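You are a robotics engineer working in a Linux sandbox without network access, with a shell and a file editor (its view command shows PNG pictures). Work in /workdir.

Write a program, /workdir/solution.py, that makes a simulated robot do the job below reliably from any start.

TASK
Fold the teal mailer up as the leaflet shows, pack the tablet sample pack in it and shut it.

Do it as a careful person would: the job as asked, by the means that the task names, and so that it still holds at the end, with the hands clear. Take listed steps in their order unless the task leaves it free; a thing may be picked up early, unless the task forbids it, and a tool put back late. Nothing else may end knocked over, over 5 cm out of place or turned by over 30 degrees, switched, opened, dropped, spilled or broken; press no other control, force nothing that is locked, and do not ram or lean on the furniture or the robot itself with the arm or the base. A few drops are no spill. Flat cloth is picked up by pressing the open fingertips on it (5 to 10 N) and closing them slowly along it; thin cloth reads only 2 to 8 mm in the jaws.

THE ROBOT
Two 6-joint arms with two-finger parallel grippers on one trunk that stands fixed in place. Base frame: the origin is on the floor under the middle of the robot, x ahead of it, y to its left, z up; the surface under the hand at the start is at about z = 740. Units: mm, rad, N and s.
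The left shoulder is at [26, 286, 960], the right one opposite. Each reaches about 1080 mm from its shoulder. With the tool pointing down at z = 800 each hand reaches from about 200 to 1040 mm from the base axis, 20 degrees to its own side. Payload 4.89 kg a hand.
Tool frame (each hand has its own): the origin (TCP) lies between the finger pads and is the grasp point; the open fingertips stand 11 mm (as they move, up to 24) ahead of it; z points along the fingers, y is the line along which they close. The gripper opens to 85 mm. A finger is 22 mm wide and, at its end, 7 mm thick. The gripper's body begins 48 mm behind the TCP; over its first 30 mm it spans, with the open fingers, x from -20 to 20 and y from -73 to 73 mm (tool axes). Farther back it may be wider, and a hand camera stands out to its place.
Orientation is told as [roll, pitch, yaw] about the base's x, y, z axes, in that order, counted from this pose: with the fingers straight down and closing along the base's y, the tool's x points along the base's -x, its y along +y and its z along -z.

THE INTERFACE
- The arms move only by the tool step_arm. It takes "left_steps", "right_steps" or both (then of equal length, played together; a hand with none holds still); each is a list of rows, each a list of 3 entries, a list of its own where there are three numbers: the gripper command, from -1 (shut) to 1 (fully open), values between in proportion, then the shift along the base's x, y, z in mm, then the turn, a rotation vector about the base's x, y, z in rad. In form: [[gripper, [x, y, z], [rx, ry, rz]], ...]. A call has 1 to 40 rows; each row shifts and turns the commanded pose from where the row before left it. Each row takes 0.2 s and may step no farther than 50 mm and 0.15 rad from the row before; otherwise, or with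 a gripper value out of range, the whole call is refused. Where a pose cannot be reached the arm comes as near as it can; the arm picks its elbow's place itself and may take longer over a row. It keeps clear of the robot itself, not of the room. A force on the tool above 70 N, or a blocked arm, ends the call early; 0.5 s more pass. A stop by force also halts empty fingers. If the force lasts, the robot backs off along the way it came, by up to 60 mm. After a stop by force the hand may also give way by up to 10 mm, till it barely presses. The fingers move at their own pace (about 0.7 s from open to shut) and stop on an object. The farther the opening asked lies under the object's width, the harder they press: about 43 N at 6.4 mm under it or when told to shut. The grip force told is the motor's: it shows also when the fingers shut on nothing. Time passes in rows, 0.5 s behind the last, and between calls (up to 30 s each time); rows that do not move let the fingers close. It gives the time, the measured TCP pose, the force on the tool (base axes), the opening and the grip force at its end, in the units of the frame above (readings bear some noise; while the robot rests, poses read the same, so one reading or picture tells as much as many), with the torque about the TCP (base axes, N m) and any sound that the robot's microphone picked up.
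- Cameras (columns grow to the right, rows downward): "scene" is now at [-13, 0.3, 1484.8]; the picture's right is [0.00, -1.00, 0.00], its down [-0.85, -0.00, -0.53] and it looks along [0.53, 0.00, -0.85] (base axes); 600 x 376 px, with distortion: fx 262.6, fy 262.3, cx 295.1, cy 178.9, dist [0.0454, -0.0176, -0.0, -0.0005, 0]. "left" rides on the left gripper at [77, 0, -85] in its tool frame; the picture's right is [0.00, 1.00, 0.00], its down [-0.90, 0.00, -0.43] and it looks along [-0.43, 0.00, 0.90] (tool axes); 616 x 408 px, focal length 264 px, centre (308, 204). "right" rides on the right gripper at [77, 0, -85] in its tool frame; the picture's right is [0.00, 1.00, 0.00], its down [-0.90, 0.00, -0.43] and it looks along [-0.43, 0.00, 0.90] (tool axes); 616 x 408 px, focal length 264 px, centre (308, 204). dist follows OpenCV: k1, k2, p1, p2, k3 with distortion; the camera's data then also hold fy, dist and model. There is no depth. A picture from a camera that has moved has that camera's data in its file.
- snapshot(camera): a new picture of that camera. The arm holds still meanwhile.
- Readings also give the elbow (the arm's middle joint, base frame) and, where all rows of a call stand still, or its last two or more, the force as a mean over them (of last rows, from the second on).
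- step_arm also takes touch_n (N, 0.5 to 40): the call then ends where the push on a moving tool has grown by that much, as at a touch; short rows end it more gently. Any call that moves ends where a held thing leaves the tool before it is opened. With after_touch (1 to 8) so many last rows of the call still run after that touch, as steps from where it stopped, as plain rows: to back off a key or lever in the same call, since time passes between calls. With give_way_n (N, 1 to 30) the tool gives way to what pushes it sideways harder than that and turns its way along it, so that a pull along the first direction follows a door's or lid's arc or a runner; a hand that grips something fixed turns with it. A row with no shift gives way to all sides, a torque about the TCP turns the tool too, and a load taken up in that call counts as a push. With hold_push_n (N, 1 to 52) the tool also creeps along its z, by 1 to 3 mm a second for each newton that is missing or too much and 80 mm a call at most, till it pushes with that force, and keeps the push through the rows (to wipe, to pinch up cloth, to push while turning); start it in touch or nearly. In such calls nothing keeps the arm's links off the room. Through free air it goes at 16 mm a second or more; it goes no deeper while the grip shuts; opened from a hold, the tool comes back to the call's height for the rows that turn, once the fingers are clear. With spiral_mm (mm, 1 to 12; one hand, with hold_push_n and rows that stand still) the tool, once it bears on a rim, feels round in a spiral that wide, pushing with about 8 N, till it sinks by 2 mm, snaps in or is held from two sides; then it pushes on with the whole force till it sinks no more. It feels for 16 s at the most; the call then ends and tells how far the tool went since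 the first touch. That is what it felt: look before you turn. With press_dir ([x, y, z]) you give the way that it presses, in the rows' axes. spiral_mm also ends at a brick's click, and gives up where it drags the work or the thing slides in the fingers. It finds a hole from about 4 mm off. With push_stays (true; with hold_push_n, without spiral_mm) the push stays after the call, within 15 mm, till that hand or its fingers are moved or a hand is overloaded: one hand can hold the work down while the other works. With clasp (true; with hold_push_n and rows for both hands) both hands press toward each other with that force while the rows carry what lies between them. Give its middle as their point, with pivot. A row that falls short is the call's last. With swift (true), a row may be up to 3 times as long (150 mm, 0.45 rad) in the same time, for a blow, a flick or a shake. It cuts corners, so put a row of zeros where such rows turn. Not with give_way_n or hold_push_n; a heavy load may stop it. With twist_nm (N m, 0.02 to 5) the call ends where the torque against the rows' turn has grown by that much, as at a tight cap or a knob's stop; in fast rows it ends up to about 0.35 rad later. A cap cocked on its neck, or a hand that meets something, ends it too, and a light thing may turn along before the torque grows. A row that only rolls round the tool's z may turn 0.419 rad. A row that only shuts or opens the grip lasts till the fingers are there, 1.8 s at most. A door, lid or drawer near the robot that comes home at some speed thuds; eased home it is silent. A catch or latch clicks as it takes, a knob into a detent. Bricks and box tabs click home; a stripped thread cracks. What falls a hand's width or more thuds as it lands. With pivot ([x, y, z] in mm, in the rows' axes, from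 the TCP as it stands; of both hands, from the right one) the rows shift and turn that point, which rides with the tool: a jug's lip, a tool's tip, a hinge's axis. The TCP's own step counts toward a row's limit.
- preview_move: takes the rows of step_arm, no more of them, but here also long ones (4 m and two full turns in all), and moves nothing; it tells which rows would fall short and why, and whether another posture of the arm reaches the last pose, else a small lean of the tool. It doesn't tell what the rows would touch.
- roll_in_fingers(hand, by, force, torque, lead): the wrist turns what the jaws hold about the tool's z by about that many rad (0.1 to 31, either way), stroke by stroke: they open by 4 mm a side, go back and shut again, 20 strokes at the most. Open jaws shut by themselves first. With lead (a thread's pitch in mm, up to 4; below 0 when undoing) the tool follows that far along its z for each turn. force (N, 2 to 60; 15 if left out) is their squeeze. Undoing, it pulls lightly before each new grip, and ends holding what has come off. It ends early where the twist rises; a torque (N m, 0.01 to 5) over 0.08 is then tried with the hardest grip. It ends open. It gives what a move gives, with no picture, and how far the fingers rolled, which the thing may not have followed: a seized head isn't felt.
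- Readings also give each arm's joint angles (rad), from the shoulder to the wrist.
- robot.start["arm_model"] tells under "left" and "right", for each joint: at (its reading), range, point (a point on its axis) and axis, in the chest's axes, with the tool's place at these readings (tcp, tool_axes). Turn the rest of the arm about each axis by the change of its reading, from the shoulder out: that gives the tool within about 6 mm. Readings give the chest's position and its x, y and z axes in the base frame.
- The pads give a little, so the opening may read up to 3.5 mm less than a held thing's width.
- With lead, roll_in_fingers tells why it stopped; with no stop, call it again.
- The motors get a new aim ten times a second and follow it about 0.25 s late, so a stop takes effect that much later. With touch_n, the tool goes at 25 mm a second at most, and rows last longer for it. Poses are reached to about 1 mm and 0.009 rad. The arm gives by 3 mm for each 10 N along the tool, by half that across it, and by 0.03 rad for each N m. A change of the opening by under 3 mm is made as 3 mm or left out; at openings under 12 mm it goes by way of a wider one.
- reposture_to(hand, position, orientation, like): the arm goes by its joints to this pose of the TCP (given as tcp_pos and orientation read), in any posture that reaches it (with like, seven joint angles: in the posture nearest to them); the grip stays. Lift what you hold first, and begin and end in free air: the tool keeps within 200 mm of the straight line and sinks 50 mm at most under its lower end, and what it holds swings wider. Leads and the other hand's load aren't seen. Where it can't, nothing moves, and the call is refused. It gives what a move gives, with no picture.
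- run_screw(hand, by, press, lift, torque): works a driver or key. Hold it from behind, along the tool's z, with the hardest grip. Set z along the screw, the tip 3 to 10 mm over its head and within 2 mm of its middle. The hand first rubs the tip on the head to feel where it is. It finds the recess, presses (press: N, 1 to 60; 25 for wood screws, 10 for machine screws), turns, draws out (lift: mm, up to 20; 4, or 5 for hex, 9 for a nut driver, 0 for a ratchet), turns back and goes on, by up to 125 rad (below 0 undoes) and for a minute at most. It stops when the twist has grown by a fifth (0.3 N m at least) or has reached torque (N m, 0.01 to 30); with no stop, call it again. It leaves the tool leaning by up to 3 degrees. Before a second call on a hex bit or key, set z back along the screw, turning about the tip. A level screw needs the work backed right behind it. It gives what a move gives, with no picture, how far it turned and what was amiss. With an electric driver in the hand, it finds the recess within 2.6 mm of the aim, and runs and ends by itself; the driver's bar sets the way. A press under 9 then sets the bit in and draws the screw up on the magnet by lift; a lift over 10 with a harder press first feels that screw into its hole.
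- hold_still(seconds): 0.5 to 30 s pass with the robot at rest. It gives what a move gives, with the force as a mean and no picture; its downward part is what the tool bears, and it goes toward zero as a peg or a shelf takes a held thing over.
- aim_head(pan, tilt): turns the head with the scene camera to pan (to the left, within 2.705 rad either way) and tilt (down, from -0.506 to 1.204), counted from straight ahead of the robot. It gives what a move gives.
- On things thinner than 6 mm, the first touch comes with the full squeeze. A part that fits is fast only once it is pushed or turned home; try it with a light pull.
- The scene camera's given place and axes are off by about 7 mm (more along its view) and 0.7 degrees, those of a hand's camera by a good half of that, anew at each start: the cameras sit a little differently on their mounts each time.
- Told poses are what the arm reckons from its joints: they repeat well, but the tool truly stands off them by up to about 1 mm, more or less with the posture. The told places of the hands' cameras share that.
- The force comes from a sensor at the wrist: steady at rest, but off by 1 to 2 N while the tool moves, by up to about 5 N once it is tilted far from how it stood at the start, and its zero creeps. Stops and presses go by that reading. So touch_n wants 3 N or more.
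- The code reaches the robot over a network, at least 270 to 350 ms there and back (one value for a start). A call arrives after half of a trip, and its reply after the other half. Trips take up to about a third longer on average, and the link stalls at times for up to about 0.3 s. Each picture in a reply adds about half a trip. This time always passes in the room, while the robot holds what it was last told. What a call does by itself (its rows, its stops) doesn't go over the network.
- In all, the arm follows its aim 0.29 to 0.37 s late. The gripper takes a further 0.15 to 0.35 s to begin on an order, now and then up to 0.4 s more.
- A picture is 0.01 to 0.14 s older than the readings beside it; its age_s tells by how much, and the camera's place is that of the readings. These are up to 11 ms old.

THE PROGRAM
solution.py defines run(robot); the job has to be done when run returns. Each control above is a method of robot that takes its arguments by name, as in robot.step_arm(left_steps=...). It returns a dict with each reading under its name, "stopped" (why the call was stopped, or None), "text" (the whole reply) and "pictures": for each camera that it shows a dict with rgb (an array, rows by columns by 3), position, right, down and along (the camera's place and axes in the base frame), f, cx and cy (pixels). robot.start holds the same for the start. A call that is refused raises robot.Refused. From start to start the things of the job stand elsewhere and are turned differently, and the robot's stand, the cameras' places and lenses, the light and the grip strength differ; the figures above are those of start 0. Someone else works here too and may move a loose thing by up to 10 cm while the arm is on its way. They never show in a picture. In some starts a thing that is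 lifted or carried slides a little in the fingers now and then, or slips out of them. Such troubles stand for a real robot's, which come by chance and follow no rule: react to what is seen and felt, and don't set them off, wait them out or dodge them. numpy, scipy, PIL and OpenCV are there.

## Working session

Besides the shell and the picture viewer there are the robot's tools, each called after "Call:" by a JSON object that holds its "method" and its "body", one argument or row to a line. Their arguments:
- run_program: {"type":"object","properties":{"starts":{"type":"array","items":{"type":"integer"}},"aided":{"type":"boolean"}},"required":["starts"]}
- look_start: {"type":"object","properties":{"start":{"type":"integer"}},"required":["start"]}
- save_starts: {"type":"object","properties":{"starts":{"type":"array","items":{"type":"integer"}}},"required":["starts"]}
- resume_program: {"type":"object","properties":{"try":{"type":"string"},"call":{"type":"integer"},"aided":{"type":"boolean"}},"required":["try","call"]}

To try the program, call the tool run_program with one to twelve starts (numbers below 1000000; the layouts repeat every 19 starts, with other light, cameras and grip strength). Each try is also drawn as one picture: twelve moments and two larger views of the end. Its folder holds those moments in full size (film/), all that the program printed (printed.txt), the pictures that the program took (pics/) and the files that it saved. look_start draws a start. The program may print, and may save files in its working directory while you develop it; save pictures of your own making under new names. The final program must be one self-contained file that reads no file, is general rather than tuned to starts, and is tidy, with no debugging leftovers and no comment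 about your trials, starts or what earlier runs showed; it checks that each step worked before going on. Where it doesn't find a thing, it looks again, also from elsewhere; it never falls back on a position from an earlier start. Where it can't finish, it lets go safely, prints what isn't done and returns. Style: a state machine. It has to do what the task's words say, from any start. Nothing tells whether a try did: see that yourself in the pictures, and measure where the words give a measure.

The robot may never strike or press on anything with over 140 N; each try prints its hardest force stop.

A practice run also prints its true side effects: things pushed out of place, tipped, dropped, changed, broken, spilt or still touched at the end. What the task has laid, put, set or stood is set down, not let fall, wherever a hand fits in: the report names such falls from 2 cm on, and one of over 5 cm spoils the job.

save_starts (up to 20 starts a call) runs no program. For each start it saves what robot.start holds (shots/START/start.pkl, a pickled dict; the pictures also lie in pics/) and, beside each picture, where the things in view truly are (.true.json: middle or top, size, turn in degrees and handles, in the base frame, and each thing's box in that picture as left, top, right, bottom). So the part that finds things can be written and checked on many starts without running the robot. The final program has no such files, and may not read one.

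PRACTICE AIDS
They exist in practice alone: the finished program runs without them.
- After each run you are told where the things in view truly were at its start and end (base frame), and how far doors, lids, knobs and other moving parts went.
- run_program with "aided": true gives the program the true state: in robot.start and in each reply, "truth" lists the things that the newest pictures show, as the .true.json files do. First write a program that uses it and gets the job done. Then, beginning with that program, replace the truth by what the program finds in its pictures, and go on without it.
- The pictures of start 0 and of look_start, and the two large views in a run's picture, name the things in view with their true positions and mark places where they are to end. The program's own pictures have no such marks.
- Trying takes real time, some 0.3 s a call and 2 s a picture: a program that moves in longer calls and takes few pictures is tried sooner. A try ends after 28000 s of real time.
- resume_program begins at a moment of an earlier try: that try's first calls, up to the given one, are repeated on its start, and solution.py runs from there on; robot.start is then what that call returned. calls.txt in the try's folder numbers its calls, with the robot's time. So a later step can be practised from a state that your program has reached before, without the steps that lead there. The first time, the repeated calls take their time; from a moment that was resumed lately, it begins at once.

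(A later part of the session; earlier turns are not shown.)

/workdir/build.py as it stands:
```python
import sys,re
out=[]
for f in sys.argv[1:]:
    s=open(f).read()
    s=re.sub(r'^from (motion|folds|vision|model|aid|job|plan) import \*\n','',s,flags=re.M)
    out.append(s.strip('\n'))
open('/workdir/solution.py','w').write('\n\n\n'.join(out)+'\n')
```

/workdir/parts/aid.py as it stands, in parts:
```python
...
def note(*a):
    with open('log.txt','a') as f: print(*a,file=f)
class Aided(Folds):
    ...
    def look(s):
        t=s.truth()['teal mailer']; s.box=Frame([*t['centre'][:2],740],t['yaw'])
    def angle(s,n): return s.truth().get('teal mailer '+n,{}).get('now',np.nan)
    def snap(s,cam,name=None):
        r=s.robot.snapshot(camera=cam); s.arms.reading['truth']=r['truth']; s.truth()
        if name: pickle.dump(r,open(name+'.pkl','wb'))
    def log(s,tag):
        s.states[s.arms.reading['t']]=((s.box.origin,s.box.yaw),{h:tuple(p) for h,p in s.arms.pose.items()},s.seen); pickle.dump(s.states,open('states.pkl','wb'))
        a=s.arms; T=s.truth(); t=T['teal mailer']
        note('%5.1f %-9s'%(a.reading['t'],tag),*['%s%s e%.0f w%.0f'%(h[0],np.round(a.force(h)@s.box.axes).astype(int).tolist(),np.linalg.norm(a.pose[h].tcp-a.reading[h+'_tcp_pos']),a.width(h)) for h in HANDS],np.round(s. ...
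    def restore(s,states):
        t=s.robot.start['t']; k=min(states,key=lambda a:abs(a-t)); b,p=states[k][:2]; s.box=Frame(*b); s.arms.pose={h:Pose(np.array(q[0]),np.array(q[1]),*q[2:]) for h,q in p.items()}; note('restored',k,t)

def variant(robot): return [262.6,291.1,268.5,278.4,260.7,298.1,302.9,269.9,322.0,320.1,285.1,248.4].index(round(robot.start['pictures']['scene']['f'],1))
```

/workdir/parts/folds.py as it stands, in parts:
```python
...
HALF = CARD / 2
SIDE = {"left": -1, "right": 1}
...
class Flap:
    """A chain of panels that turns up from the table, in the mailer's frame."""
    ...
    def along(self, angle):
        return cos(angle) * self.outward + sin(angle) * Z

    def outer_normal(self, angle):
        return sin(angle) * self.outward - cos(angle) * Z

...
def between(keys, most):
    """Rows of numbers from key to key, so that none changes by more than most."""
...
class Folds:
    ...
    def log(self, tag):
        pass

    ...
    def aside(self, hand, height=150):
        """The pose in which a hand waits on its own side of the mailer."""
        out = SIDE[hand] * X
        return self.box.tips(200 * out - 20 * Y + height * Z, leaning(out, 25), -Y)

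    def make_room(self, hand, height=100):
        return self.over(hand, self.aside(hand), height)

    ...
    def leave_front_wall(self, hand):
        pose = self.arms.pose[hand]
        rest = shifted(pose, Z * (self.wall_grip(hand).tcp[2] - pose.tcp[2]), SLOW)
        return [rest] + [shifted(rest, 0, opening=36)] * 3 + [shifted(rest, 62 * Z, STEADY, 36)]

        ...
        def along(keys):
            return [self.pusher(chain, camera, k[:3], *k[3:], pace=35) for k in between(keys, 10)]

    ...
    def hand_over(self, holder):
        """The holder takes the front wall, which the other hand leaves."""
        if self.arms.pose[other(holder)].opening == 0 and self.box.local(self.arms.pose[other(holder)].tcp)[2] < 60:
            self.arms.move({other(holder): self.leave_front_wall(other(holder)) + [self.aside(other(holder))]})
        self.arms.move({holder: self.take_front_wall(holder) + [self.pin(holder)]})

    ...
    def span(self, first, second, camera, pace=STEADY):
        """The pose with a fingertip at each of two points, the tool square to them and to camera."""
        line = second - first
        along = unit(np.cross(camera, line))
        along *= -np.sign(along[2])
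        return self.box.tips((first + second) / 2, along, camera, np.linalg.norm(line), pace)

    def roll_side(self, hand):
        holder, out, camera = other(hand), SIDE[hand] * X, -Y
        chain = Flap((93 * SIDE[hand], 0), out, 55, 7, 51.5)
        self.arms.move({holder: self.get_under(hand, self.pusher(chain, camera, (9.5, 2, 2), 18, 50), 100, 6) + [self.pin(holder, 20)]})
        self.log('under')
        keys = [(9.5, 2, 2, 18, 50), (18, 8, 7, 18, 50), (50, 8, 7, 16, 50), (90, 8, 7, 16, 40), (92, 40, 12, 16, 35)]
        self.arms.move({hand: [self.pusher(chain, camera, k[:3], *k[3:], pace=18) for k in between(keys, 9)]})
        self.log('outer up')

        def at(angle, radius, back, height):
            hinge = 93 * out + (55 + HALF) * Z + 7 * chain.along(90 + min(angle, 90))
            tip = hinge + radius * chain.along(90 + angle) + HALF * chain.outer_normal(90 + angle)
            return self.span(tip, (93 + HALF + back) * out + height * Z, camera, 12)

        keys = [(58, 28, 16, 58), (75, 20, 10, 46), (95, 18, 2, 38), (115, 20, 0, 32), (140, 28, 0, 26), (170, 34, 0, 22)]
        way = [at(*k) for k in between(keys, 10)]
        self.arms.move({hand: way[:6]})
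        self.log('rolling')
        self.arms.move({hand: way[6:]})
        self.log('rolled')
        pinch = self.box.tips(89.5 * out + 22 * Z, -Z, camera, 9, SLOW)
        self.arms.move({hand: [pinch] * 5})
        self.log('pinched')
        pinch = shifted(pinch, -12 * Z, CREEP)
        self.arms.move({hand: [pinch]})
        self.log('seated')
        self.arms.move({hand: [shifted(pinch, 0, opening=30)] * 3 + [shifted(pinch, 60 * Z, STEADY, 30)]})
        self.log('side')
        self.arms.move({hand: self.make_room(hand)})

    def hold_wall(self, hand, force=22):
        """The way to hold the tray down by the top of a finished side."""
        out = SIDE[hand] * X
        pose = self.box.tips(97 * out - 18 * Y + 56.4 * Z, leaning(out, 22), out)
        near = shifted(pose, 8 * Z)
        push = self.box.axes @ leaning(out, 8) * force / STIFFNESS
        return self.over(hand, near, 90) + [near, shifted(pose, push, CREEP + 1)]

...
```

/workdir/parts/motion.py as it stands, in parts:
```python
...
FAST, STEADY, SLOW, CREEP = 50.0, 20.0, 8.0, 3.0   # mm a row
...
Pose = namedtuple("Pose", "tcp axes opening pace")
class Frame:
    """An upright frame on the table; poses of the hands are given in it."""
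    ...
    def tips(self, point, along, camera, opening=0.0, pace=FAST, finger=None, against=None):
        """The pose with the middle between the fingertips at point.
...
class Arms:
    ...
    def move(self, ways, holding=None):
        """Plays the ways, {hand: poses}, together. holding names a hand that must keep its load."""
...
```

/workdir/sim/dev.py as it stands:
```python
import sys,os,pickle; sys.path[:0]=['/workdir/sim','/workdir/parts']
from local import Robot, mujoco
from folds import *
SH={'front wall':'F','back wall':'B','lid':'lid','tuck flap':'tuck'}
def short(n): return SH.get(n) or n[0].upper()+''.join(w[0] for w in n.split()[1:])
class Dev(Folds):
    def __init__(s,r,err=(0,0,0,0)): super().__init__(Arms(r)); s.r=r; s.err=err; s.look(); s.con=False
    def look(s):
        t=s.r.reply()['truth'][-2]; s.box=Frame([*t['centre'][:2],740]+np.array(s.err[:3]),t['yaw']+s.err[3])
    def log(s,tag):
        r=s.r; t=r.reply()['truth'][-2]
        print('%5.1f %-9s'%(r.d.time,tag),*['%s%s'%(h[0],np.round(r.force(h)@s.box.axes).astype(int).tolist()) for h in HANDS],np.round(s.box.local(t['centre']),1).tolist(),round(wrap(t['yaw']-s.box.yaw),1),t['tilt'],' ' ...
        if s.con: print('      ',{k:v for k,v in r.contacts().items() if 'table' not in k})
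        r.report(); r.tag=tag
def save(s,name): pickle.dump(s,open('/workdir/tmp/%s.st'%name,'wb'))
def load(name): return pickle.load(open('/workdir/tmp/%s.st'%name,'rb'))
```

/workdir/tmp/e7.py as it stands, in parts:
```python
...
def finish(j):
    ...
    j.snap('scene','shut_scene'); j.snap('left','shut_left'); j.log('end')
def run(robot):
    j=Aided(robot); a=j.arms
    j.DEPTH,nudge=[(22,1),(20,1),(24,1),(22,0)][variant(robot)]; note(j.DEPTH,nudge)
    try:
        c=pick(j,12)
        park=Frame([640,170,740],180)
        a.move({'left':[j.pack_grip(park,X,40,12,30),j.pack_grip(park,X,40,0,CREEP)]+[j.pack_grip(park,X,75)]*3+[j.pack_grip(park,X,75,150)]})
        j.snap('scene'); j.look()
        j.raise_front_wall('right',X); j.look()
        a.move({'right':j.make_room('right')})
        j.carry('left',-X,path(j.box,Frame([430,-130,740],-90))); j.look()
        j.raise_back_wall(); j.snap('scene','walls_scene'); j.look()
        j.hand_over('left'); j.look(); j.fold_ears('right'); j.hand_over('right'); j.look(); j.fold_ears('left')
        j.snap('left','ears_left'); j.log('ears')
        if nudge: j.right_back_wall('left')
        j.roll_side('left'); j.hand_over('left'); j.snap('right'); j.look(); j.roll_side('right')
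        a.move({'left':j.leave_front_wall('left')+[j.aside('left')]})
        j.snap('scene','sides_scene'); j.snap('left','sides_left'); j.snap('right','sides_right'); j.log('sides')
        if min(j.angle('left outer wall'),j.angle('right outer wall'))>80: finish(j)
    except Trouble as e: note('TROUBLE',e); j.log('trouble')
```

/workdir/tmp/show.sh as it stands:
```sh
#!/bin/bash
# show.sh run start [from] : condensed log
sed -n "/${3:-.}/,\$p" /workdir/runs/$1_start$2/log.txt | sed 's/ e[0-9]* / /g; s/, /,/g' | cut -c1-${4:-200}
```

```bash
cd /workdir; tmp/show.sh 024 0 | sed -n '3,32p'; echo; tmp/show.sh 024 38 | sed -n 1,10p;  tmp/show.sh 024 19 | sed -n 5,8p; tmp/show.sh 024 57 | sed -n '5,8p;18,19p;26,33p'
```

```text
pack [451.0,106.0,754.0] -131.0
  6.3 picked    l[0,0,-2] w52 r[1,0,1] w85 [0,0,1] 0 0 
 21.0 table     l[-8,-5,33] w0 r[-1,-4,12] w41 [0,0,1] 0 0 
 23.4 edge      l[-8,-5,33] w0 r[0,-9,4] w41 [0,0,1] 0 0 
 23.4 0.2 -0.7  l[-8,-5,33] w0 r[0,-9,4] w41 [0,0,1] 0 0 
 26.3 creased   l[-5,0,30] w0 r[2,-16,7] w42 [1,2,1] 0 0 F=43
 28.3 let go    l[-6,0,31] w0 r[1,0,0] w40 [1,2,1] 0 0 F=17
 33.9 over      l[-4,3,30] w0 r[0,-4,13] w0 [1,4,1] 0 0 F=141 Lfe=-12 Rfe=-12
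 39.6 held      l[-5,3,30] w0 r[-1,-3,11] w0 [1,4,1] 0 0 F=143 Lfe=-18 Rfe=-18
 43.6 front up  l[0,-1,-1] w0 r[0,0,0] w0 [1,3,2] 0 0 F=83 Lfe=-6 Rfe=-6
 53.8 gripped   l[0,0,0] w3 r[1,0,2] w0 [1,1,2] 0 0 F=90 Lfe=-6 Rfe=-6
 56.0 carried   l[1,1,0] w3 r[1,0,2] w0 [0,1,2] 0 1 F=89 Lfe=-6 Rfe=-6
 59.8 tilted    l[0,0,-2] w3 r[2,0,1] w60 [-2,1,21] 0 9 F=89 Lbe=3 Lfe=-6 Liw=2 Low=4 Lwt=2 Rfe=-6
 67.9 under     l[-4,-4,29] w0 r[3,1,1] w60 [-4,1,1] 0 0 B=4 F=83 Lfe=-6 Liw=2 lid=3 Rfe=-6
 71.7 raised    l[-3,-3,28] w0 r[2,1,0] w60 [-4,1,1] 0 0 B=76 F=83 Lfe=-6 Liw=2 lid=11 Rfe=-6
 81.6 hold      l[-3,-4,33] w72 r[2,0,0] w0 [-5,1,2] 0 0 B=33 F=83 Lfe=-6 Rfe=-6
 89.2 over      l[-3,-2,33] w72 r[4,6,29] w0 [-5,0,1] 0 0 B=144 F=83 Lbe=-13 Lfe=-6 Rbe=-13 Rfe=-6
 97.9 held      l[-3,-3,34] w72 r[1,1,13] w0 [-5,0,1] 0 0 B=156 F=81 Lbe=-57 Lfe=-6 lid=-2 Rbe=-57 Rfe=-6
100.9 back up   l[-3,-3,34] w72 r[1,0,0] w0 [-5,0,2] 0 0 B=92 F=81 Lbe=-27 Lfe=-6 Rbe=-27 Rfe=-6
121.2 ear       l[-2,-2,17] w3 r[2,0,2] w0 [0,0,2] 0 0 B=83 F=90 Lbe=-27 Lfe=-6 Rbe=150 Rfe=-6
130.9 ear       l[-3,-2,16] w3 r[2,1,2] w0 [0,0,2] 0 0 B=83 F=90 Lbe=-27 Lfe=-6 Rbe=85 Rfe=154
134.4 ears      l[-2,0,12] w3 r[0,0,1] w0 [0,0,2] 0 0 B=83 F=90 Lbe=-27 Lfe=-6 Rbe=85 Rfe=88
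153.7 ear       l[-2,-2,-1] w0 r[4,-3,18] w3 [0,0,2] 0 0 B=84 F=90 Lbe=149 Lfe=-6 Rbe=85 Rfe=88
163.5 ear       l[-2,0,-1] w0 r[3,-1,14] w3 [0,1,2] 0 0 B=84 F=90 Lbe=85 Lfe=155 Rbe=85 Rfe=88
167.2 ears      l[0,0,-1] w0 r[0,-4,18] w3 [0,1,2] 0 0 B=84 F=90 Lbe=85 Lfe=89 Rbe=85 Rfe=88
167.2 ears      l[0,0,-1] w0 r[0,-4,18] w3 [0,1,2] 0 0 B=84 F=90 Lbe=85 Lfe=89 Rbe=85 Rfe=88
173.8 nudged    l[-1,1,-1] w0 r[-1,-1,16] w3 [0,0,2] 0 0 B=92 F=90 Lbe=85 Lfe=89 Rbe=85 Rfe=88
179.7 tilted    l[-1,-1,-1] w0 r[0,0,0] w3 [1,0,13] 0 6 B=91 F=89 Lbe=85 Lfe=89 Rbe=85 Rfe=88 Row=5
182.0 under     l[-2,0,-1] w0 r[3,-2,19] w3 [0,0,2] 0 0 B=91 F=90 Lbe=85 Lfe=89 Liw=5 Low=10 Lwt=5 Rbe=85 Rfe=88
186.2 outer up  l[-3,0,1] w0 r[3,-3,21] w3 [0,1,1] 0 0 B=89 F=90 Lbe=90 Lfe=90 Liw=13 Low=90 Lwt=44 Rbe=85 Rfe=88

24 1
pack [450.0,107.0,754.0] -131.0
pack [450.0,107.0,754.0] -131.0
  6.4 picked    l[0,1,-1] w52 r[-1,0,-1] w85 [0,0,1] 0 0 
 20.3 table     l[-6,-3,27] w0 r[-2,-2,11] w40 [0,0,1] 0 0 
 22.6 edge      l[-6,-3,28] w0 r[1,-5,2] w40 [0,0,1] 0 0 
 22.6 0.0 -1.2  l[-6,-3,28] w0 r[1,-5,2] w40 [0,0,1] 0 0 
 25.6 creased   l[-3,1,26] w0 r[0,-1,-1] w40 [0,2,1] 0 0 F=2
 27.5 let go    l[-4,1,26] w0 r[0,0,-1] w40 [0,2,1] 0 0 F=2
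 33.1 over      l[-3,1,26] w0 r[-1,0,-1] w0 [1,2,1] 0 0 F=2
 22.0 table     l[-7,-6,31] w0 r[-1,-1,10] w41 [0,0,1] 0 0 
 24.6 edge      l[-7,-6,32] w0 r[1,-3,1] w41 [0,0,1] 0 0 
 24.6 0.5 -1.5  l[-7,-6,32] w0 r[1,-3,1] w41 [0,0,1] 0 0 
 27.7 creased   l[-5,-1,30] w0 r[3,-12,5] w43 [1,2,1] 0 0 F=41
 20.7 table     l[-7,-6,28] w0 r[-2,-1,10] w41 [0,0,1] 0 0 
 23.0 edge      l[-7,-6,28] w0 r[1,-6,4] w42 [0,0,1] 0 0 
 23.0 0.2 -1.4  l[-7,-6,28] w0 r[1,-6,4] w42 [0,0,1] 0 0 
 25.9 creased   l[-5,1,27] w0 r[2,-13,6] w44 [1,3,1] 0 0 F=41
 79.4 hold      l[0,-3,26] w78 r[1,1,0] w0 [-5,2,2] 1 0 B=33 F=83 Lfe=-6 Rfe=-6
 86.9 over      l[0,-3,26] w78 r[4,8,30] w0 [-5,1,1] 1 0 B=144 F=83 Lbe=-13 Lfe=-6 Rbe=-13 Rfe=-6
159.8 ear       l[1,0,1] w0 r[2,-2,16] w3 [0,1,2] 0 0 B=85 F=90 Lbe=85 Lfe=153 Rbe=86 Rfe=87
163.3 ears      l[1,0,0] w0 r[2,-1,14] w3 [0,1,2] 0 0 B=85 F=90 Lbe=85 Lfe=87 Rbe=86 Rfe=87
163.3 ears      l[1,0,0] w0 r[2,-1,14] w3 [0,1,2] 0 0 B=85 F=90 Lbe=85 Lfe=87 Rbe=86 Rfe=87
167.0 tilted    l[1,-1,2] w0 r[0,0,0] w3 [0,1,13] 0 6 B=85 F=89 Lbe=85 Lfe=87 Rbe=86 Rfe=87 Row=5
169.1 under     l[1,-1,0] w0 r[3,-4,18] w3 [0,1,2] 0 0 B=85 F=90 Lbe=85 Lfe=87 Liw=5 Low=10 Lwt=6 Rbe=86 Rfe=87
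173.2 outer up  l[-1,0,2] w0 r[2,-3,16] w3 [0,1,1] 0 0 B=85 F=90 Lbe=90 Lfe=90 Liw=13 Low=90 Lwt=42 Rbe=86 Rfe=87
175.5 rolling   l[1,-1,4] w34 r[2,-3,16] w3 [0,1,1] 0 0 B=85 F=90 Lbe=89 Lfe=89 Liw=10 Low=88 Lwt=90 Rbe=86 Rfe=87
178.6 rolled    l[2,1,9] w20 r[1,-2,16] w3 [0,2,1] 0 0 B=86 F=90 Lbe=90 Lfe=90 Liw=59 Low=90 Lwt=99 Rbe=86 Rfe=87
```

```bash
cd /workdir && tmp/show.sh 024 0 rolling | head -6; cat runs/024_start0/calls.txt | sed -n '46,56p' | tr '\n' ';'; python -c "
import pickle
r=pickle.load(open('runs/024_start0/sides_scene.pkl','rb'))
print(r['text'][:600])"; grep -o '"name": "[^"]*"' shots/0/pics/000_scene.true.json | head -30 | tr '\n' ' '
```

```text
188.6 rolling   l[0,0,2] w34 r[2,-3,21] w3 [0,1,1] 0 0 B=89 F=90 Lbe=89 Lfe=89 Liw=10 Low=87 Lwt=94 Rbe=85 Rfe=88
191.6 rolled    l[-1,0,18] w20 r[3,-3,21] w3 [0,1,1] 0 0 B=89 F=90 Lbe=90 Lfe=90 Liw=58 Low=90 Lwt=100 Rbe=85 Rfe=88
193.6 pinched   l[4,-2,19] w19 r[2,-1,17] w3 [0,1,1] 0 0 B=89 F=90 Lbe=90 Lfe=90 Liw=58 Low=90 Lwt=100 Rbe=85 Rfe=88
195.6 seated    l[-3,-9,50] w19 r[1,0,17] w3 [0,1,1] 0 0 B=89 F=90 Lbe=90 Lfe=90 Liw=59 Low=90 Lwt=99 Rbe=85 Rfe=88
199.2 side      l[0,0,0] w30 r[1,-3,20] w3 [0,1,2] 0 0 B=89 F=90 Lbe=87 Lfe=89 Liw=37 Low=61 Lwt=67 Rbe=85 Rfe=88
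216.1 tilted    l[0,0,0] w3 r[2,0,1] w0 [-1,-1,12] 0 6 B=87 F=89 Lbe=85 Lfe=89 Liw=34 Low=51 Lwt=58 Rbe=85 Rfe=88
46 175.9 s step_arm;47 179.7 s step_arm;48 182.0 s step_arm;49 186.2 s step_arm;50 188.6 s step_arm;51 191.6 s step_arm;52 193.6 s step_arm;53 195.6 s step_arm;54 199.2 s step_arm;55 201.2 s step_arm;56 206.8 s step_arm;taken
"name": "teal mailer" "name": "tablet sample pack" "name": "teal mailer inside" "name": "teal mailer left lid wing" "name": "teal mailer tuck flap" "name": "teal mailer right inner wall" "name": "teal mailer right wall top" "name": "teal mailer lid" "name": "yellow plug" "name": "teal mailer right front ear" "name": "teal mailer right outer wall" "name": "teal mailer left back ear" "name": "teal mailer right back ear" "name": "green plug" "name": "red plug" "name": "teal mailer back wall" 
```

```bash
cd /workdir && python - <<'E'
s=open('parts/folds.py').read()
a=s.index("        self.log('outer up')"); b=s.index('    def hold_wall')
s=s[:a]+'''        self.log('outer up')
        self.roll_inner_wall(hand)

    def roll_inner_wall(self, hand):
        """Rolls the inner wall over the ears, lets its tabs ride over the floor and seats them in their slots."""
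        out, camera = SIDE[hand] * X, -Y
        chain = Flap((93 * SIDE[hand], 0), out, 55, 7, 51.5)

        def at(angle, radius, back, height):
            hinge = 93 * out + (55 + HALF) * Z + 7 * chain.along(90 + min(angle, 90))
            tip = hinge + radius * chain.along(90 + angle) + HALF * chain.outer_normal(90 + angle)
            return self.span(tip, (93 + HALF + back) * out + height * Z, camera, 12)

        def pinch(opening, height, pace=CREEP):
            return self.box.tips((93 + HALF - max(opening, 9.8) / 2) * out + height * Z, -Z, camera, opening, pace)

        keys = [(58, 28, 16, 58), (75, 20, 10, 46), (95, 18, 2, 38), (115, 22, 0, 32), (135, 34, 0, 24), (150, 46, 0, 14)]
        self.arms.move({hand: [at(*k) for k in between(keys, 10)]})
        self.log('rolled')
        self.arms.move({hand: [pinch(*k) for k in between([(29, 13), (13, 18)], 4)] + [pinch(9, 18)] * 4})
        self.log('pinched')
        self.arms.move({hand: [pinch(6, 18)] * 3 + [pinch(6, 11)] * 2})
        self.log('seated')
        self.arms.move({hand: [pinch(9, 13)._replace(opening=30)] * 3 + [pinch(9, 75, STEADY)._replace(opening=30)]})
        self.log('side')
        self.arms.move({hand: self.make_room(hand)})

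'''+s[b:]
open('parts/folds.py','w').write(s)
s=open('parts/aid.py').read()
s=s.replace("*(['SOUND',a.reading['text'].split('sound')[1][:80]] if 'sound' in a.reading['text'] else [])","*re.findall(r'(?i)(?:sound|click|thud|microphone)[^\\n]{0,60}',a.reading['text'])")
a=s.index('    def restore'); b=s.index('def variant')
s=s[:a]+'''    def restore(s,state):
        b,p,seen=state; s.box=Frame(*b); s.arms.pose={h:Pose(np.array(q[0]),np.array(q[1]),*q[2:]) for h,q in p.items()}; s.seen={**seen,**s.seen}
'''+s[b:]
open('parts/aid.py','w').write(s)
s=open('tmp/e7.py').read()
open('tmp/common.py','w').write(s[:s.index('def run(')])
E
cat > tmp/state.py <<'E'
import pickle,sys,numpy as np
st=pickle.load(open('/workdir/runs/%s/states.pkl'%sys.argv[1],'rb')); t=float(sys.argv[2]); k=min(st,key=lambda a:abs(a-t))
def c(x):
    if isinstance(x,dict): return {k:c(v) for k,v in x.items()}
    if isinstance(x,(list,tuple,np.ndarray)): return [c(v) for v in x]
    return x if isinstance(x,(str,type(None))) else float(x)
open('/workdir/tmp/st.py','w').write('STATE=%r\n'%c(st[k])); print(k)
E
python tmp/state.py 024_start0 186.2
cat > tmp/e8.py <<'E'
def run(robot):
    j=Aided(robot); a=j.arms; j.restore(STATE)
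    try:
        j.roll_inner_wall('left')
        if j.angle('left outer wall')<80: return
        j.hand_over('left'); j.snap('right'); j.look(); j.roll_side('right')
        a.move({'left':j.leave_front_wall('left')+[j.aside('left')]})
        j.snap('scene','sides_scene'); j.snap('left','sides_left'); j.snap('right','sides_right'); j.log('sides')
        if min(j.angle('left outer wall'),j.angle('right outer wall'))>80: finish(j)
    except Trouble as e: note('TROUBLE',e); j.log('trouble')
E
python build.py parts/motion.py parts/folds.py parts/aid.py tmp/common.py tmp/st.py tmp/e8.py; cd sim; python - <<'E'
from dev import *
j=load('ears'); j.roll_side('left')
E
```

```text
186.2
115.8 tilted    l[0, 0, 0] r[0, 0, 0] [0.6, 0.0, 12.5] 0.1 5.9 F=90 B=91 Rfe=91 Rbe=92 Row=4 Lfe=92 Lbe=91
117.7 under     l[0, 0, 0] r[0, 0, 21] [-0.1, 0.1, 1.4] 0.0 0.1 F=90 B=91 Rfe=91 Rbe=92 Lfe=92 Lbe=91 Low=8 Lwt=4 Liw=4
121.6 outer up  l[-4, 0, 2] r[0, 1, 20] [-0.0, 0.5, 1.3] -0.2 0.1 F=90 B=91 Rfe=91 Rbe=92 Lfe=92 Lbe=91 Low=90 Lwt=40 Liw=14
124.7 rolled    l[0, 0, 5] r[-1, 1, 20] [-0.2, 0.6, 1.3] -0.3 0.1 F=90 B=91 Rfe=91 Rbe=92 Lfe=90 Lbe=90 Low=91 Lwt=114 Liw=32
   ! l L4 | tuck flap 17.1
   [click left]
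127.2 pinched   l[-1, -1, -3] r[-2, 0, 16] [-0.3, 0.4, 2.6] -0.3 1.3 F=91 B=91 Rfe=91 Rbe=92 Lfe=90 Lbe=90 Low=90 Lwt=90 Liw=90
   ! l L4 | tuck flap 9.5
129.3 seated    l[2, 9, 13] r[6, 4, 33] [1.5, 2.3, 1.3] -0.7 0.2 F=90 B=89 Rfe=91 Rbe=92 Lfe=90 Lbe=90 Low=89 Lwt=91 Liw=91
   ! l L4 | tuck flap 9.4
131.4 side      l[0, 0, 0] r[14, 4, 33] [3.9, 2.1, 1.3] 0.1 0.2 F=90 B=88 Rfe=91 Rbe=92 Lfe=90 Lbe=90 Low=90 Lwt=90 Liw=90
```

Call:
{"method": "resume_program", "body": {
  "try": "024_start0",
  "call": 49,
  "aided": true
}}

```text
start 0: the program ran to its end; ended at 368 s after 58 calls; force stops 0; side effects: none; picture: runs/025_start0/film.png
truly, at the start (base frame, mm): teal mailer middle [462.0, -131.0, 741.0], turned -58.0 degrees; tablet sample pack middle [451.0, 106.0, 754.0], turned -131.0 degrees; teal mailer inside top [465.0, -129.0, 743.0], turned -58.0 degrees; teal mailer left lid wing middle [549.0, 45.0, 741.0], turned to 0.0 degrees (shut 90.0, open 0.0); teal mailer tuck flap middle [669.0, 0.0, 741.0], turned to -0.0 degrees (shut 90.0, open 0.0); teal mailer right inner wall middle [559.0, -285.0, 741.0], turned to 0.0 degrees (shut 90.0, open 0.0); teal mailer right wall top middle [543.0, -260.0, 741.0], turned to 0.0 degrees (shut 90.0, open 0.0); teal mailer lid middle [602.0, -42.0, 741.0], turned to -0.0 degrees (shut 90.0, open 0.0); yellow plug middle [470.0, -544.0, 747.0], turned 0.0 degrees; teal mailer right front ear middle [453.0, -272.0, 741.0], turned to -0.0 degrees (shut 90.0, open 0.0); teal mailer right outer wall middle [526.0, -234.0, 741.0], turned to -0.0 degrees (shut 90.0, open 0.0); teal mailer left back ear middle [470.0, 10.0, 741.0], turned to 0.0 degrees (shut 90.0, open 0.0); teal mailer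 right back ear middle [593.0, -184.0, 741.0], turned to 0.0 degrees (shut 90.0, open 0.0); green plug middle [390.0, -544.0, 747.0], turned 0.0 degrees; red plug middle [430.0, -588.0, 747.0], turned 0.0 degrees; teal mailer back wall middle [533.0, -86.0, 741.0], turned to -0.0 degrees (shut 90.0, open 0.0)
truly, at the end (base frame, mm): teal mailer left wall top middle [431.0, -34.0, 797.0], turned to 79.3 degrees (shut 90.0, open 0.0); teal mailer right wall top middle [430.0, -214.0, 797.0], turned to 81.9 degrees (shut 90.0, open 0.0); teal mailer left outer wall middle [431.0, -31.0, 769.0], turned to 89.6 degrees (shut 90.0, open 0.0); teal mailer left inner wall middle [431.0, -38.0, 771.0], turned to 99.8 degrees (shut 90.0, open 0.0); teal mailer right outer wall middle [430.0, -218.0, 769.0], turned to 89.5 degrees (shut 90.0, open 0.0); teal mailer left lid wing middle [431.0, -45.0, 774.0], turned to 96.4 degrees (shut 90.0, open 0.0); teal mailer right inner wall middle [430.0, -211.0, 770.0], turned to 97.3 degrees (shut 90.0, open 0.0); teal mailer right lid wing middle [430.0, -205.0, 774.0], turned to 93.0 degrees (shut 90.0, open 0.0); teal mailer lid middle [431.0, -124.0, 794.0], turned to 91.0 degrees (shut 90.0, open 0.0); teal mailer front wall middle [373.0, -124.0, 769.0], turned to 89.0 degrees (shut 90.0, open 0.0); teal mailer tuck flap middle [376.0, -124.0, 768.0], turned to 88.5 degrees (shut 90.0, open 0.0); teal mailer back wall middle [486.0, -125.0, 769.0], turned to 91.4 degrees (shut 90.0, open 0.0); green plug middle [390.0, -544.0, 747.0], turned 0.0 degrees; yellow plug middle [470.0, -544.0, 747.0], turned 0.0 degrees; red plug middle [430.0, -588.0, 747.0], turned 0.0 degrees; blue plug middle [350.0, -588.0, 747.0], turned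 0.0 degrees
truly, parts that move: teal mailer left lid wing turns from 90 (shut) to 0 (open) degrees: 0 at the start, 0 to 167 on the way, 96.4 at the end; teal mailer tuck flap turns from 90 (shut) to 0 (open) degrees: -0 at the start, -0 to 113.5 on the way, 88.5 at the end; teal mailer right inner wall turns from 90 (shut) to 0 (open) degrees: 0 at the start, 0 to 102.3 on the way, 97.3 at the end; teal mailer right wall top turns from 90 (shut) to 0 (open) degrees: 0 at the start, -0.1 to 99 on the way, 81.9 at the end; teal mailer lid turns from 90 (shut) to 0 (open) degrees: -0 at the start, -14.4 to 91 on the way, 91 at the end; teal mailer right front ear turns from 90 (shut) to 0 (open) degrees: -0 at the start, -17.9 to 154 on the way, 89.5 at the end; teal mailer right outer wall turns from 90 (shut) to 0 (open) degrees: -0 at the start, -0 to 90.5 on the way, 89.5 at the end; teal mailer left back ear turns from 90 (shut) to 0 (open) degrees: 0 at the start, -57 to 149.2 on the way, 89.5 at the end
```

```bash
cd /workdir; tmp/show.sh 025 0
```

```text
190.2 rolled    l[-2,1,3] w32 r[5,-2,18] w3 [0,1,1] 0 0 B=89 F=90 Lbe=90 Lfe=90 Liw=51 Low=89 Lwt=98 Rbe=85 Rfe=88 Riw=34
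193.0 pinched   l[-2,1,2] w9 r[3,-3,21] w3 [0,1,2] 0 0 B=89 F=90 Lbe=90 Lfe=90 Liw=109 Low=90 Lwt=71 Rbe=85 Rfe=88 Riw=34
195.3 seated    l[-6,-3,16] w9 r[2,-3,20] w3 [0,1,1] 0 0 B=89 F=90 Lbe=90 Lfe=90 Liw=108 Low=90 Lwt=72 Rbe=85 Rfe=88 Riw=34
197.9 side      l[0,0,-1] w30 r[3,-2,18] w3 [0,1,2] 0 0 B=89 F=90 Lbe=90 Lfe=90 Liw=103 Low=90 Lwt=76 Rbe=85 Rfe=88 Riw=34
214.8 tilted    l[0,0,-1] w3 r[2,0,2] w0 [-1,-1,12] 0 6 B=89 F=89 Lbe=90 Lfe=90 Liw=102 Low=90 Lwt=77 Rbe=85 Rfe=88
217.0 under     l[-4,-4,21] w3 r[3,0,2] w0 [0,0,2] 0 0 B=89 F=90 Lbe=90 Lfe=90 Liw=102 Low=90 Lwt=78 Rbe=85 Rfe=88 Riw=5 Row=10 Rwt=6
221.2 outer up  l[-2,-2,16] w3 r[3,0,2] w0 [0,0,2] 0 0 B=89 F=90 Lbe=90 Lfe=90 Liw=101 Low=90 Lwt=78 Rbe=90 Rfe=90 Riw=13 Row=90 Rwt=41
225.2 rolled    l[-3,0,17] w3 r[4,0,4] w32 [0,0,1] 0 0 B=89 F=90 Lbe=90 Lfe=90 Liw=101 Low=90 Lwt=78 Rbe=90 Rfe=90 Riw=48 Row=90 Rwt=99
228.7 pinched   l[-2,-2,20] w3 r[4,1,2] w10 [0,0,2] 0 0 B=89 F=90 Lbe=90 Lfe=90 Liw=101 Low=90 Lwt=78 Rbe=90 Rfe=90 Riw=102 Row=90 Rwt=78
231.2 seated    l[-2,0,15] w3 r[6,-3,20] w9 [0,0,1] 0 0 B=89 F=90 Lbe=90 Lfe=90 Liw=101 Low=90 Lwt=78 Rbe=90 Rfe=90 Riw=101 Row=90 Rwt=79
233.6 side      l[-1,-1,17] w3 r[1,0,0] w30 [0,0,2] 0 0 B=89 F=90 Lbe=90 Lfe=90 Liw=101 Low=90 Lwt=78 Rbe=90 Rfe=90 Riw=99 Row=90 Rwt=80
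240.9 sides     l[0,0,0] w0 r[1,0,1] w0 [0,-1,1] 0 0 B=89 F=90 Lbe=90 Lfe=90 Liw=101 Low=90 Lwt=78 Rbe=90 Rfe=90 Riw=99 Row=90 Rwt=80
pack [640.0,169.0,754.0] -180.0
pack [640.0,169.0,754.0] -180.0
248.6 picked    l[0,-1,-1] w52 r[1,0,2] w0 [0,-1,1] 0 0 B=89 F=90 Lbe=90 Lfe=90 Liw=101 Low=90 Lwt=78 Rbe=90 Rfe=90 Riw=99 Row=90 Rwt=80
257.9 down      l[0,0,6] w52 r[1,-6,28] w0 [0,-1,1] 0 0 B=89 F=90 Lbe=90 Lfe=90 Liw=101 Low=90 Lwt=78 lid=-2 Rbe=90 Rfe=90 Riw=98 Row=90 Rwt=81
261.4 packed    l[0,1,0] w58 r[1,-3,25] w0 [0,0,1] 0 0 B=89 F=90 Lbe=90 Lfe=90 Liw=101 Low=90 Lwt=78 Rbe=90 Rfe=90 Riw=98 Row=90 Rwt=82
{'name': 'tablet sample pack','centre': [429.0,-127.0,757.0],'size': [110.0,52.0,28.0],'yaw': 90.0,'tilt': 0,'foot_top_z': [743.0,771.0]}
279.5 wing 90   l[-4,0,-2] w0 r[4,-4,19] w3 [-1,0,3] 0 1 B=91 F=91 Lbe=90 Lfe=90 Liw=100 Llw=89 Low=90 Lwt=79 lid=6 Rbe=90 Rfe=90 Riw=98 Row=90 Rwt=82
285.9 wing over l[-1,-3,-1] w0 r[1,-1,18] w3 [0,2,1] -1 0 B=88 F=90 Lbe=90 Lfe=90 Liw=100 Llw=167 Low=90 Lwt=79 lid=-4 Rbe=90 Rfe=90 Riw=98 Row=90 Rwt=82
288.7 wing      l[1,0,-1] w0 r[1,-2,20] w3 [0,2,2] -1 0 B=88 F=90 Lbe=90 Lfe=90 Liw=100 Llw=96 Low=90 Lwt=79 Rbe=90 Rfe=90 Riw=98 Row=90 Rwt=82
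305.3 wing 90   l[-4,-3,16] w3 r[4,1,1] w0 [0,0,3] 0 1 B=91 F=91 Lbe=90 Lfe=90 Liw=100 Llw=96 Low=90 Lwt=79 lid=6 Rbe=90 Rfe=90 Riw=98 Rlw=87 Row=90 Rwt=82
311.7 wing over l[-5,0,14] w3 r[3,-2,2] w0 [-2,2,1] 1 0 B=87 F=90 Lbe=90 Lfe=90 Liw=100 Llw=96 Low=90 Lwt=79 lid=-4 Rbe=90 Rfe=90 Riw=98 Rlw=161 Row=90 Rwt=82
314.4 wing      l[-5,-1,16] w3 r[1,0,1] w0 [-1,1,2] 0 0 B=88 F=90 Lbe=90 Lfe=90 Liw=100 Llw=96 Low=90 Lwt=79 Rbe=90 Rfe=90 Riw=98 Rlw=93 Row=90 Rwt=82
330.4 forked    l[0,0,-1] w5 r[2,-4,26] w0 [0,0,1] 0 0 B=88 F=90 Lbe=90 Lfe=90 Liw=100 Llw=96 Low=90 Lwt=79 Rbe=90 Rfe=90 Riw=97 Rlw=93 Row=90 Rwt=82
334.2 tuck over l[0,-1,8] w6 r[2,-3,26] w0 [0,0,1] 0 0 B=84 F=90 Lbe=90 Lfe=90 Liw=100 Llw=96 Low=90 Lwt=79 lid=-14 Rbe=90 Rfe=90 Riw=97 Rlw=93 Row=90 Rwt=82 tuck=82
337.8 tuck      l[0,0,0] w40 r[2,-2,25] w0 [-1,0,1] 1 0 B=88 F=90 Lbe=90 Lfe=90 Liw=100 Llw=96 Low=90 Lwt=79 Rbe=90 Rfe=90 Riw=97 Rlw=93 Row=90 Rwt=82 tuck=39
337.8 tuck      l[0,0,0] w40 r[2,-2,25] w0 [-1,0,1] 1 0 B=88 F=90 Lbe=90 Lfe=90 Liw=100 Llw=96 Low=90 Lwt=79 Rbe=90 Rfe=90 Riw=97 Rlw=93 Row=90 Rwt=82 tuck=39
344.2 cornered  l[1,-1,9] w31 r[2,-1,24] w0 [-1,0,1] 1 0 B=91 F=90 Lbe=90 Lfe=90 Liw=100 Llw=96 Low=90 Lwt=79 lid=12 Rbe=90 Rfe=90 Riw=97 Rlw=93 Row=90 Rwt=82 tuck=114
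347.4 entered   l[0,1,1] w31 r[2,-1,25] w0 [-1,0,1] 1 0 B=91 F=90 Lbe=90 Lfe=90 Liw=100 Llw=96 Low=90 Lwt=79 lid=70 Rbe=90 Rfe=90 Riw=97 Rlw=93 Row=90 Rwt=82 tuck=111
351.1 down      l[0,0,2] w31 r[2,-1,24] w0 [-1,0,1] 1 0 B=91 F=89 Lbe=90 Lfe=90 Liw=100 Llw=96 Low=90 Lwt=79 lid=91 Rbe=90 Rfe=90 Riw=97 Rlw=93 Row=90 Rwt=82 tuck=88
359.0 shut      l[-1,0,-1] w31 r[2,-1,25] w0 [-1,0,1] 1 0 B=91 F=89 Lbe=90 Lfe=90 Liw=100 Llw=96 Low=90 Lwt=79 lid=91 Rbe=90 Rfe=90 Riw=97 Rlw=93 Row=90 Rwt=82 tuck=88
366.5 end       l[0,0,-1] w0 r[1,0,1] w0 [-1,0,1] 0 0 B=91 F=89 Lbe=90 Lfe=90 Liw=100 Llw=96 Low=90 Lwt=79 lid=91 Rbe=90 Rfe=90 Riw=97 Rlw=93 Row=90 Rwt=82 tuck=88
```

View /workdir/runs/025_start0/film.png

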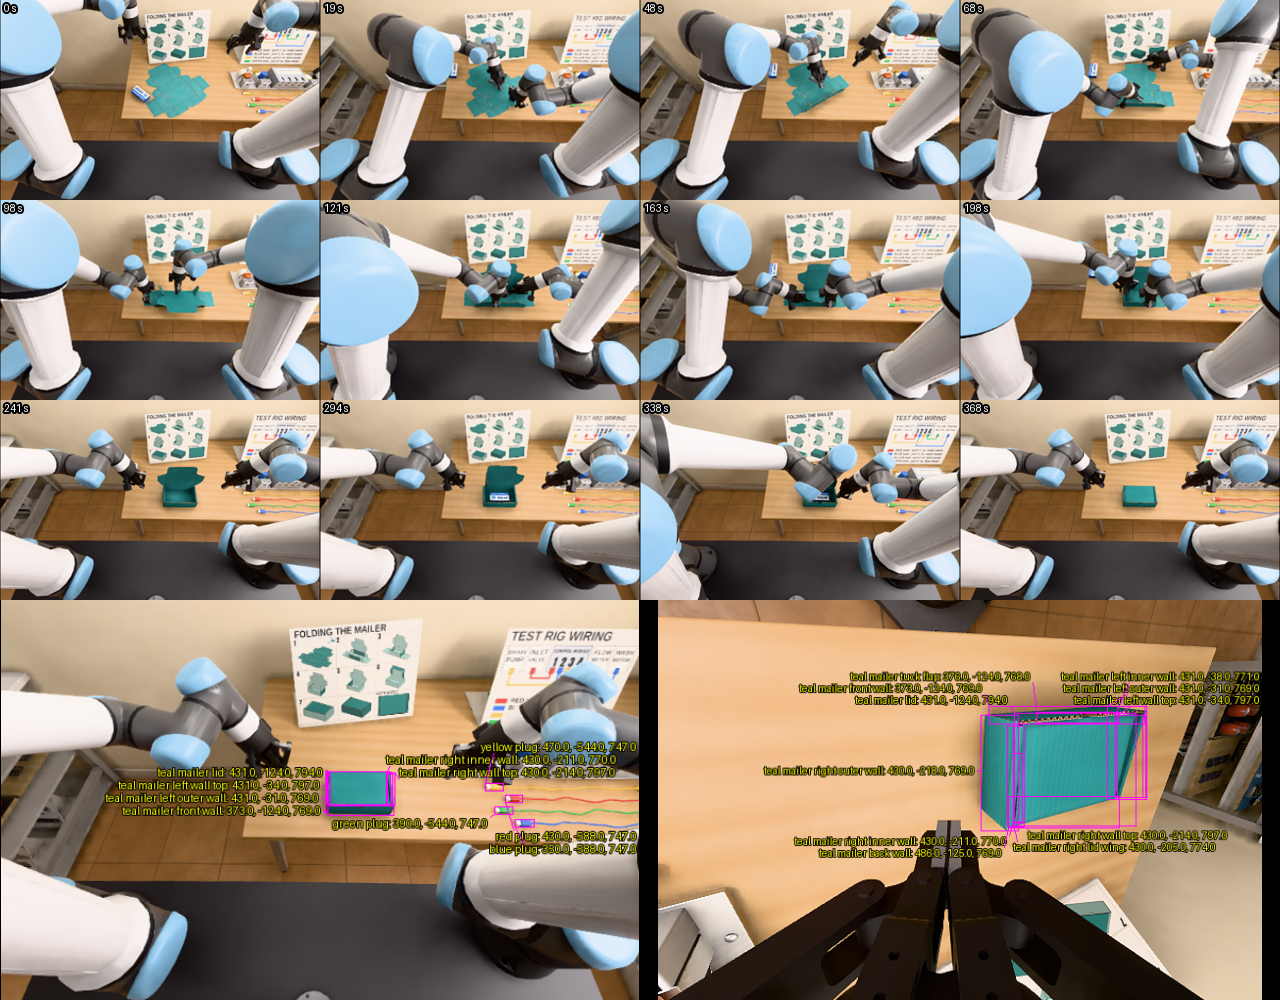

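```bash
cd /workdir; ls runs/025_start0 runs/025_start0/pics | tr '\n' ' '; cat runs/025_start0/printed.txt | tail -5; python -c "
import pickle
r=pickle.load(open('shots/0/start.pkl','rb')); print(r.keys()); print(r['text'][:1500])"
```

```text
runs/025_start0: calls.txt film film.png log.txt pics printed.txt shut_left.pkl shut_scene.pkl sides_left.pkl sides_right.pkl sides_scene.pkl solution.py states.pkl tuck_scene.pkl wings_left.pkl wings_scene.pkl  runs/025_start0/pics: 083_right.json 083_right.png 095_scene.json 095_scene.png 096_left.json 096_left.png 097_right.json 097_right.png 098_left.json 098_left.png 100_left.json 100_left.png 107_left.json 107_left.png 111_left.json 111_left.png 118_right.json 118_right.png 124_scene.json 124_scene.png 125_left.json 125_left.png 131_scene.json 131_scene.png 140_scene.json 140_scene.png 141_left.json 141_left.png dict_keys(['stopped', 'text', 't', 'left_tcp_pos', 'left_orientation', 'left_contact_force', 'left_ft_torque', 'left_gripper_width', 'left_grip_force', 'left_joint angles', 'left_elbow', 'right_tcp_pos', 'right_orientation', 'right_contact_force', 'right_ft_torque', 'right_gripper_width', 'right_grip_force', 'right_joint angles', 'right_elbow', 'chest position', 'chest axes', 'head pan, tilt', 'pictures', 'arm_model'])
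t: 0.0
left_tcp_pos: [644.8, 130.9, 976.1]
left_orientation: [0.0, -0.002, 0.0]
left_contact_force: [0.0, 0.0, 0.0]
left_ft_torque: [0.0, 0.0, 0.0]
left_gripper_width: 85.0
left_grip_force: 0.1
left_joint angles: [0.251, 0.408, 0.0, 1.506, 1.916, 1.571, 0.253]
left_elbow: [222.1, 370.9, 1350.2]
right_tcp_pos: [558.3, -397.9, 988.1]
right_orientation: [0.001, 0.002, 0.0]
right_contact_force: [0.0, 0.0, 0.0]
right_ft_torque: [0.0, 0.0, 0.0]
right_gripper_width: 85.0
right_grip_force: 0.1
right_joint angles: [-0.227, 0.047, 0.0, 1.927, 1.974, 1.571, -0.227]
right_elbow: [80.8, -417.9, 1385.1]
chest position: [0.0, -0.2, 960.0]
chest axes: [[1.0, 0.0, 0.0], [0.0, 1.0, 0.0], [0.0, 0.0, 1.0]]
head pan, tilt: [0.005, 1.014]
```

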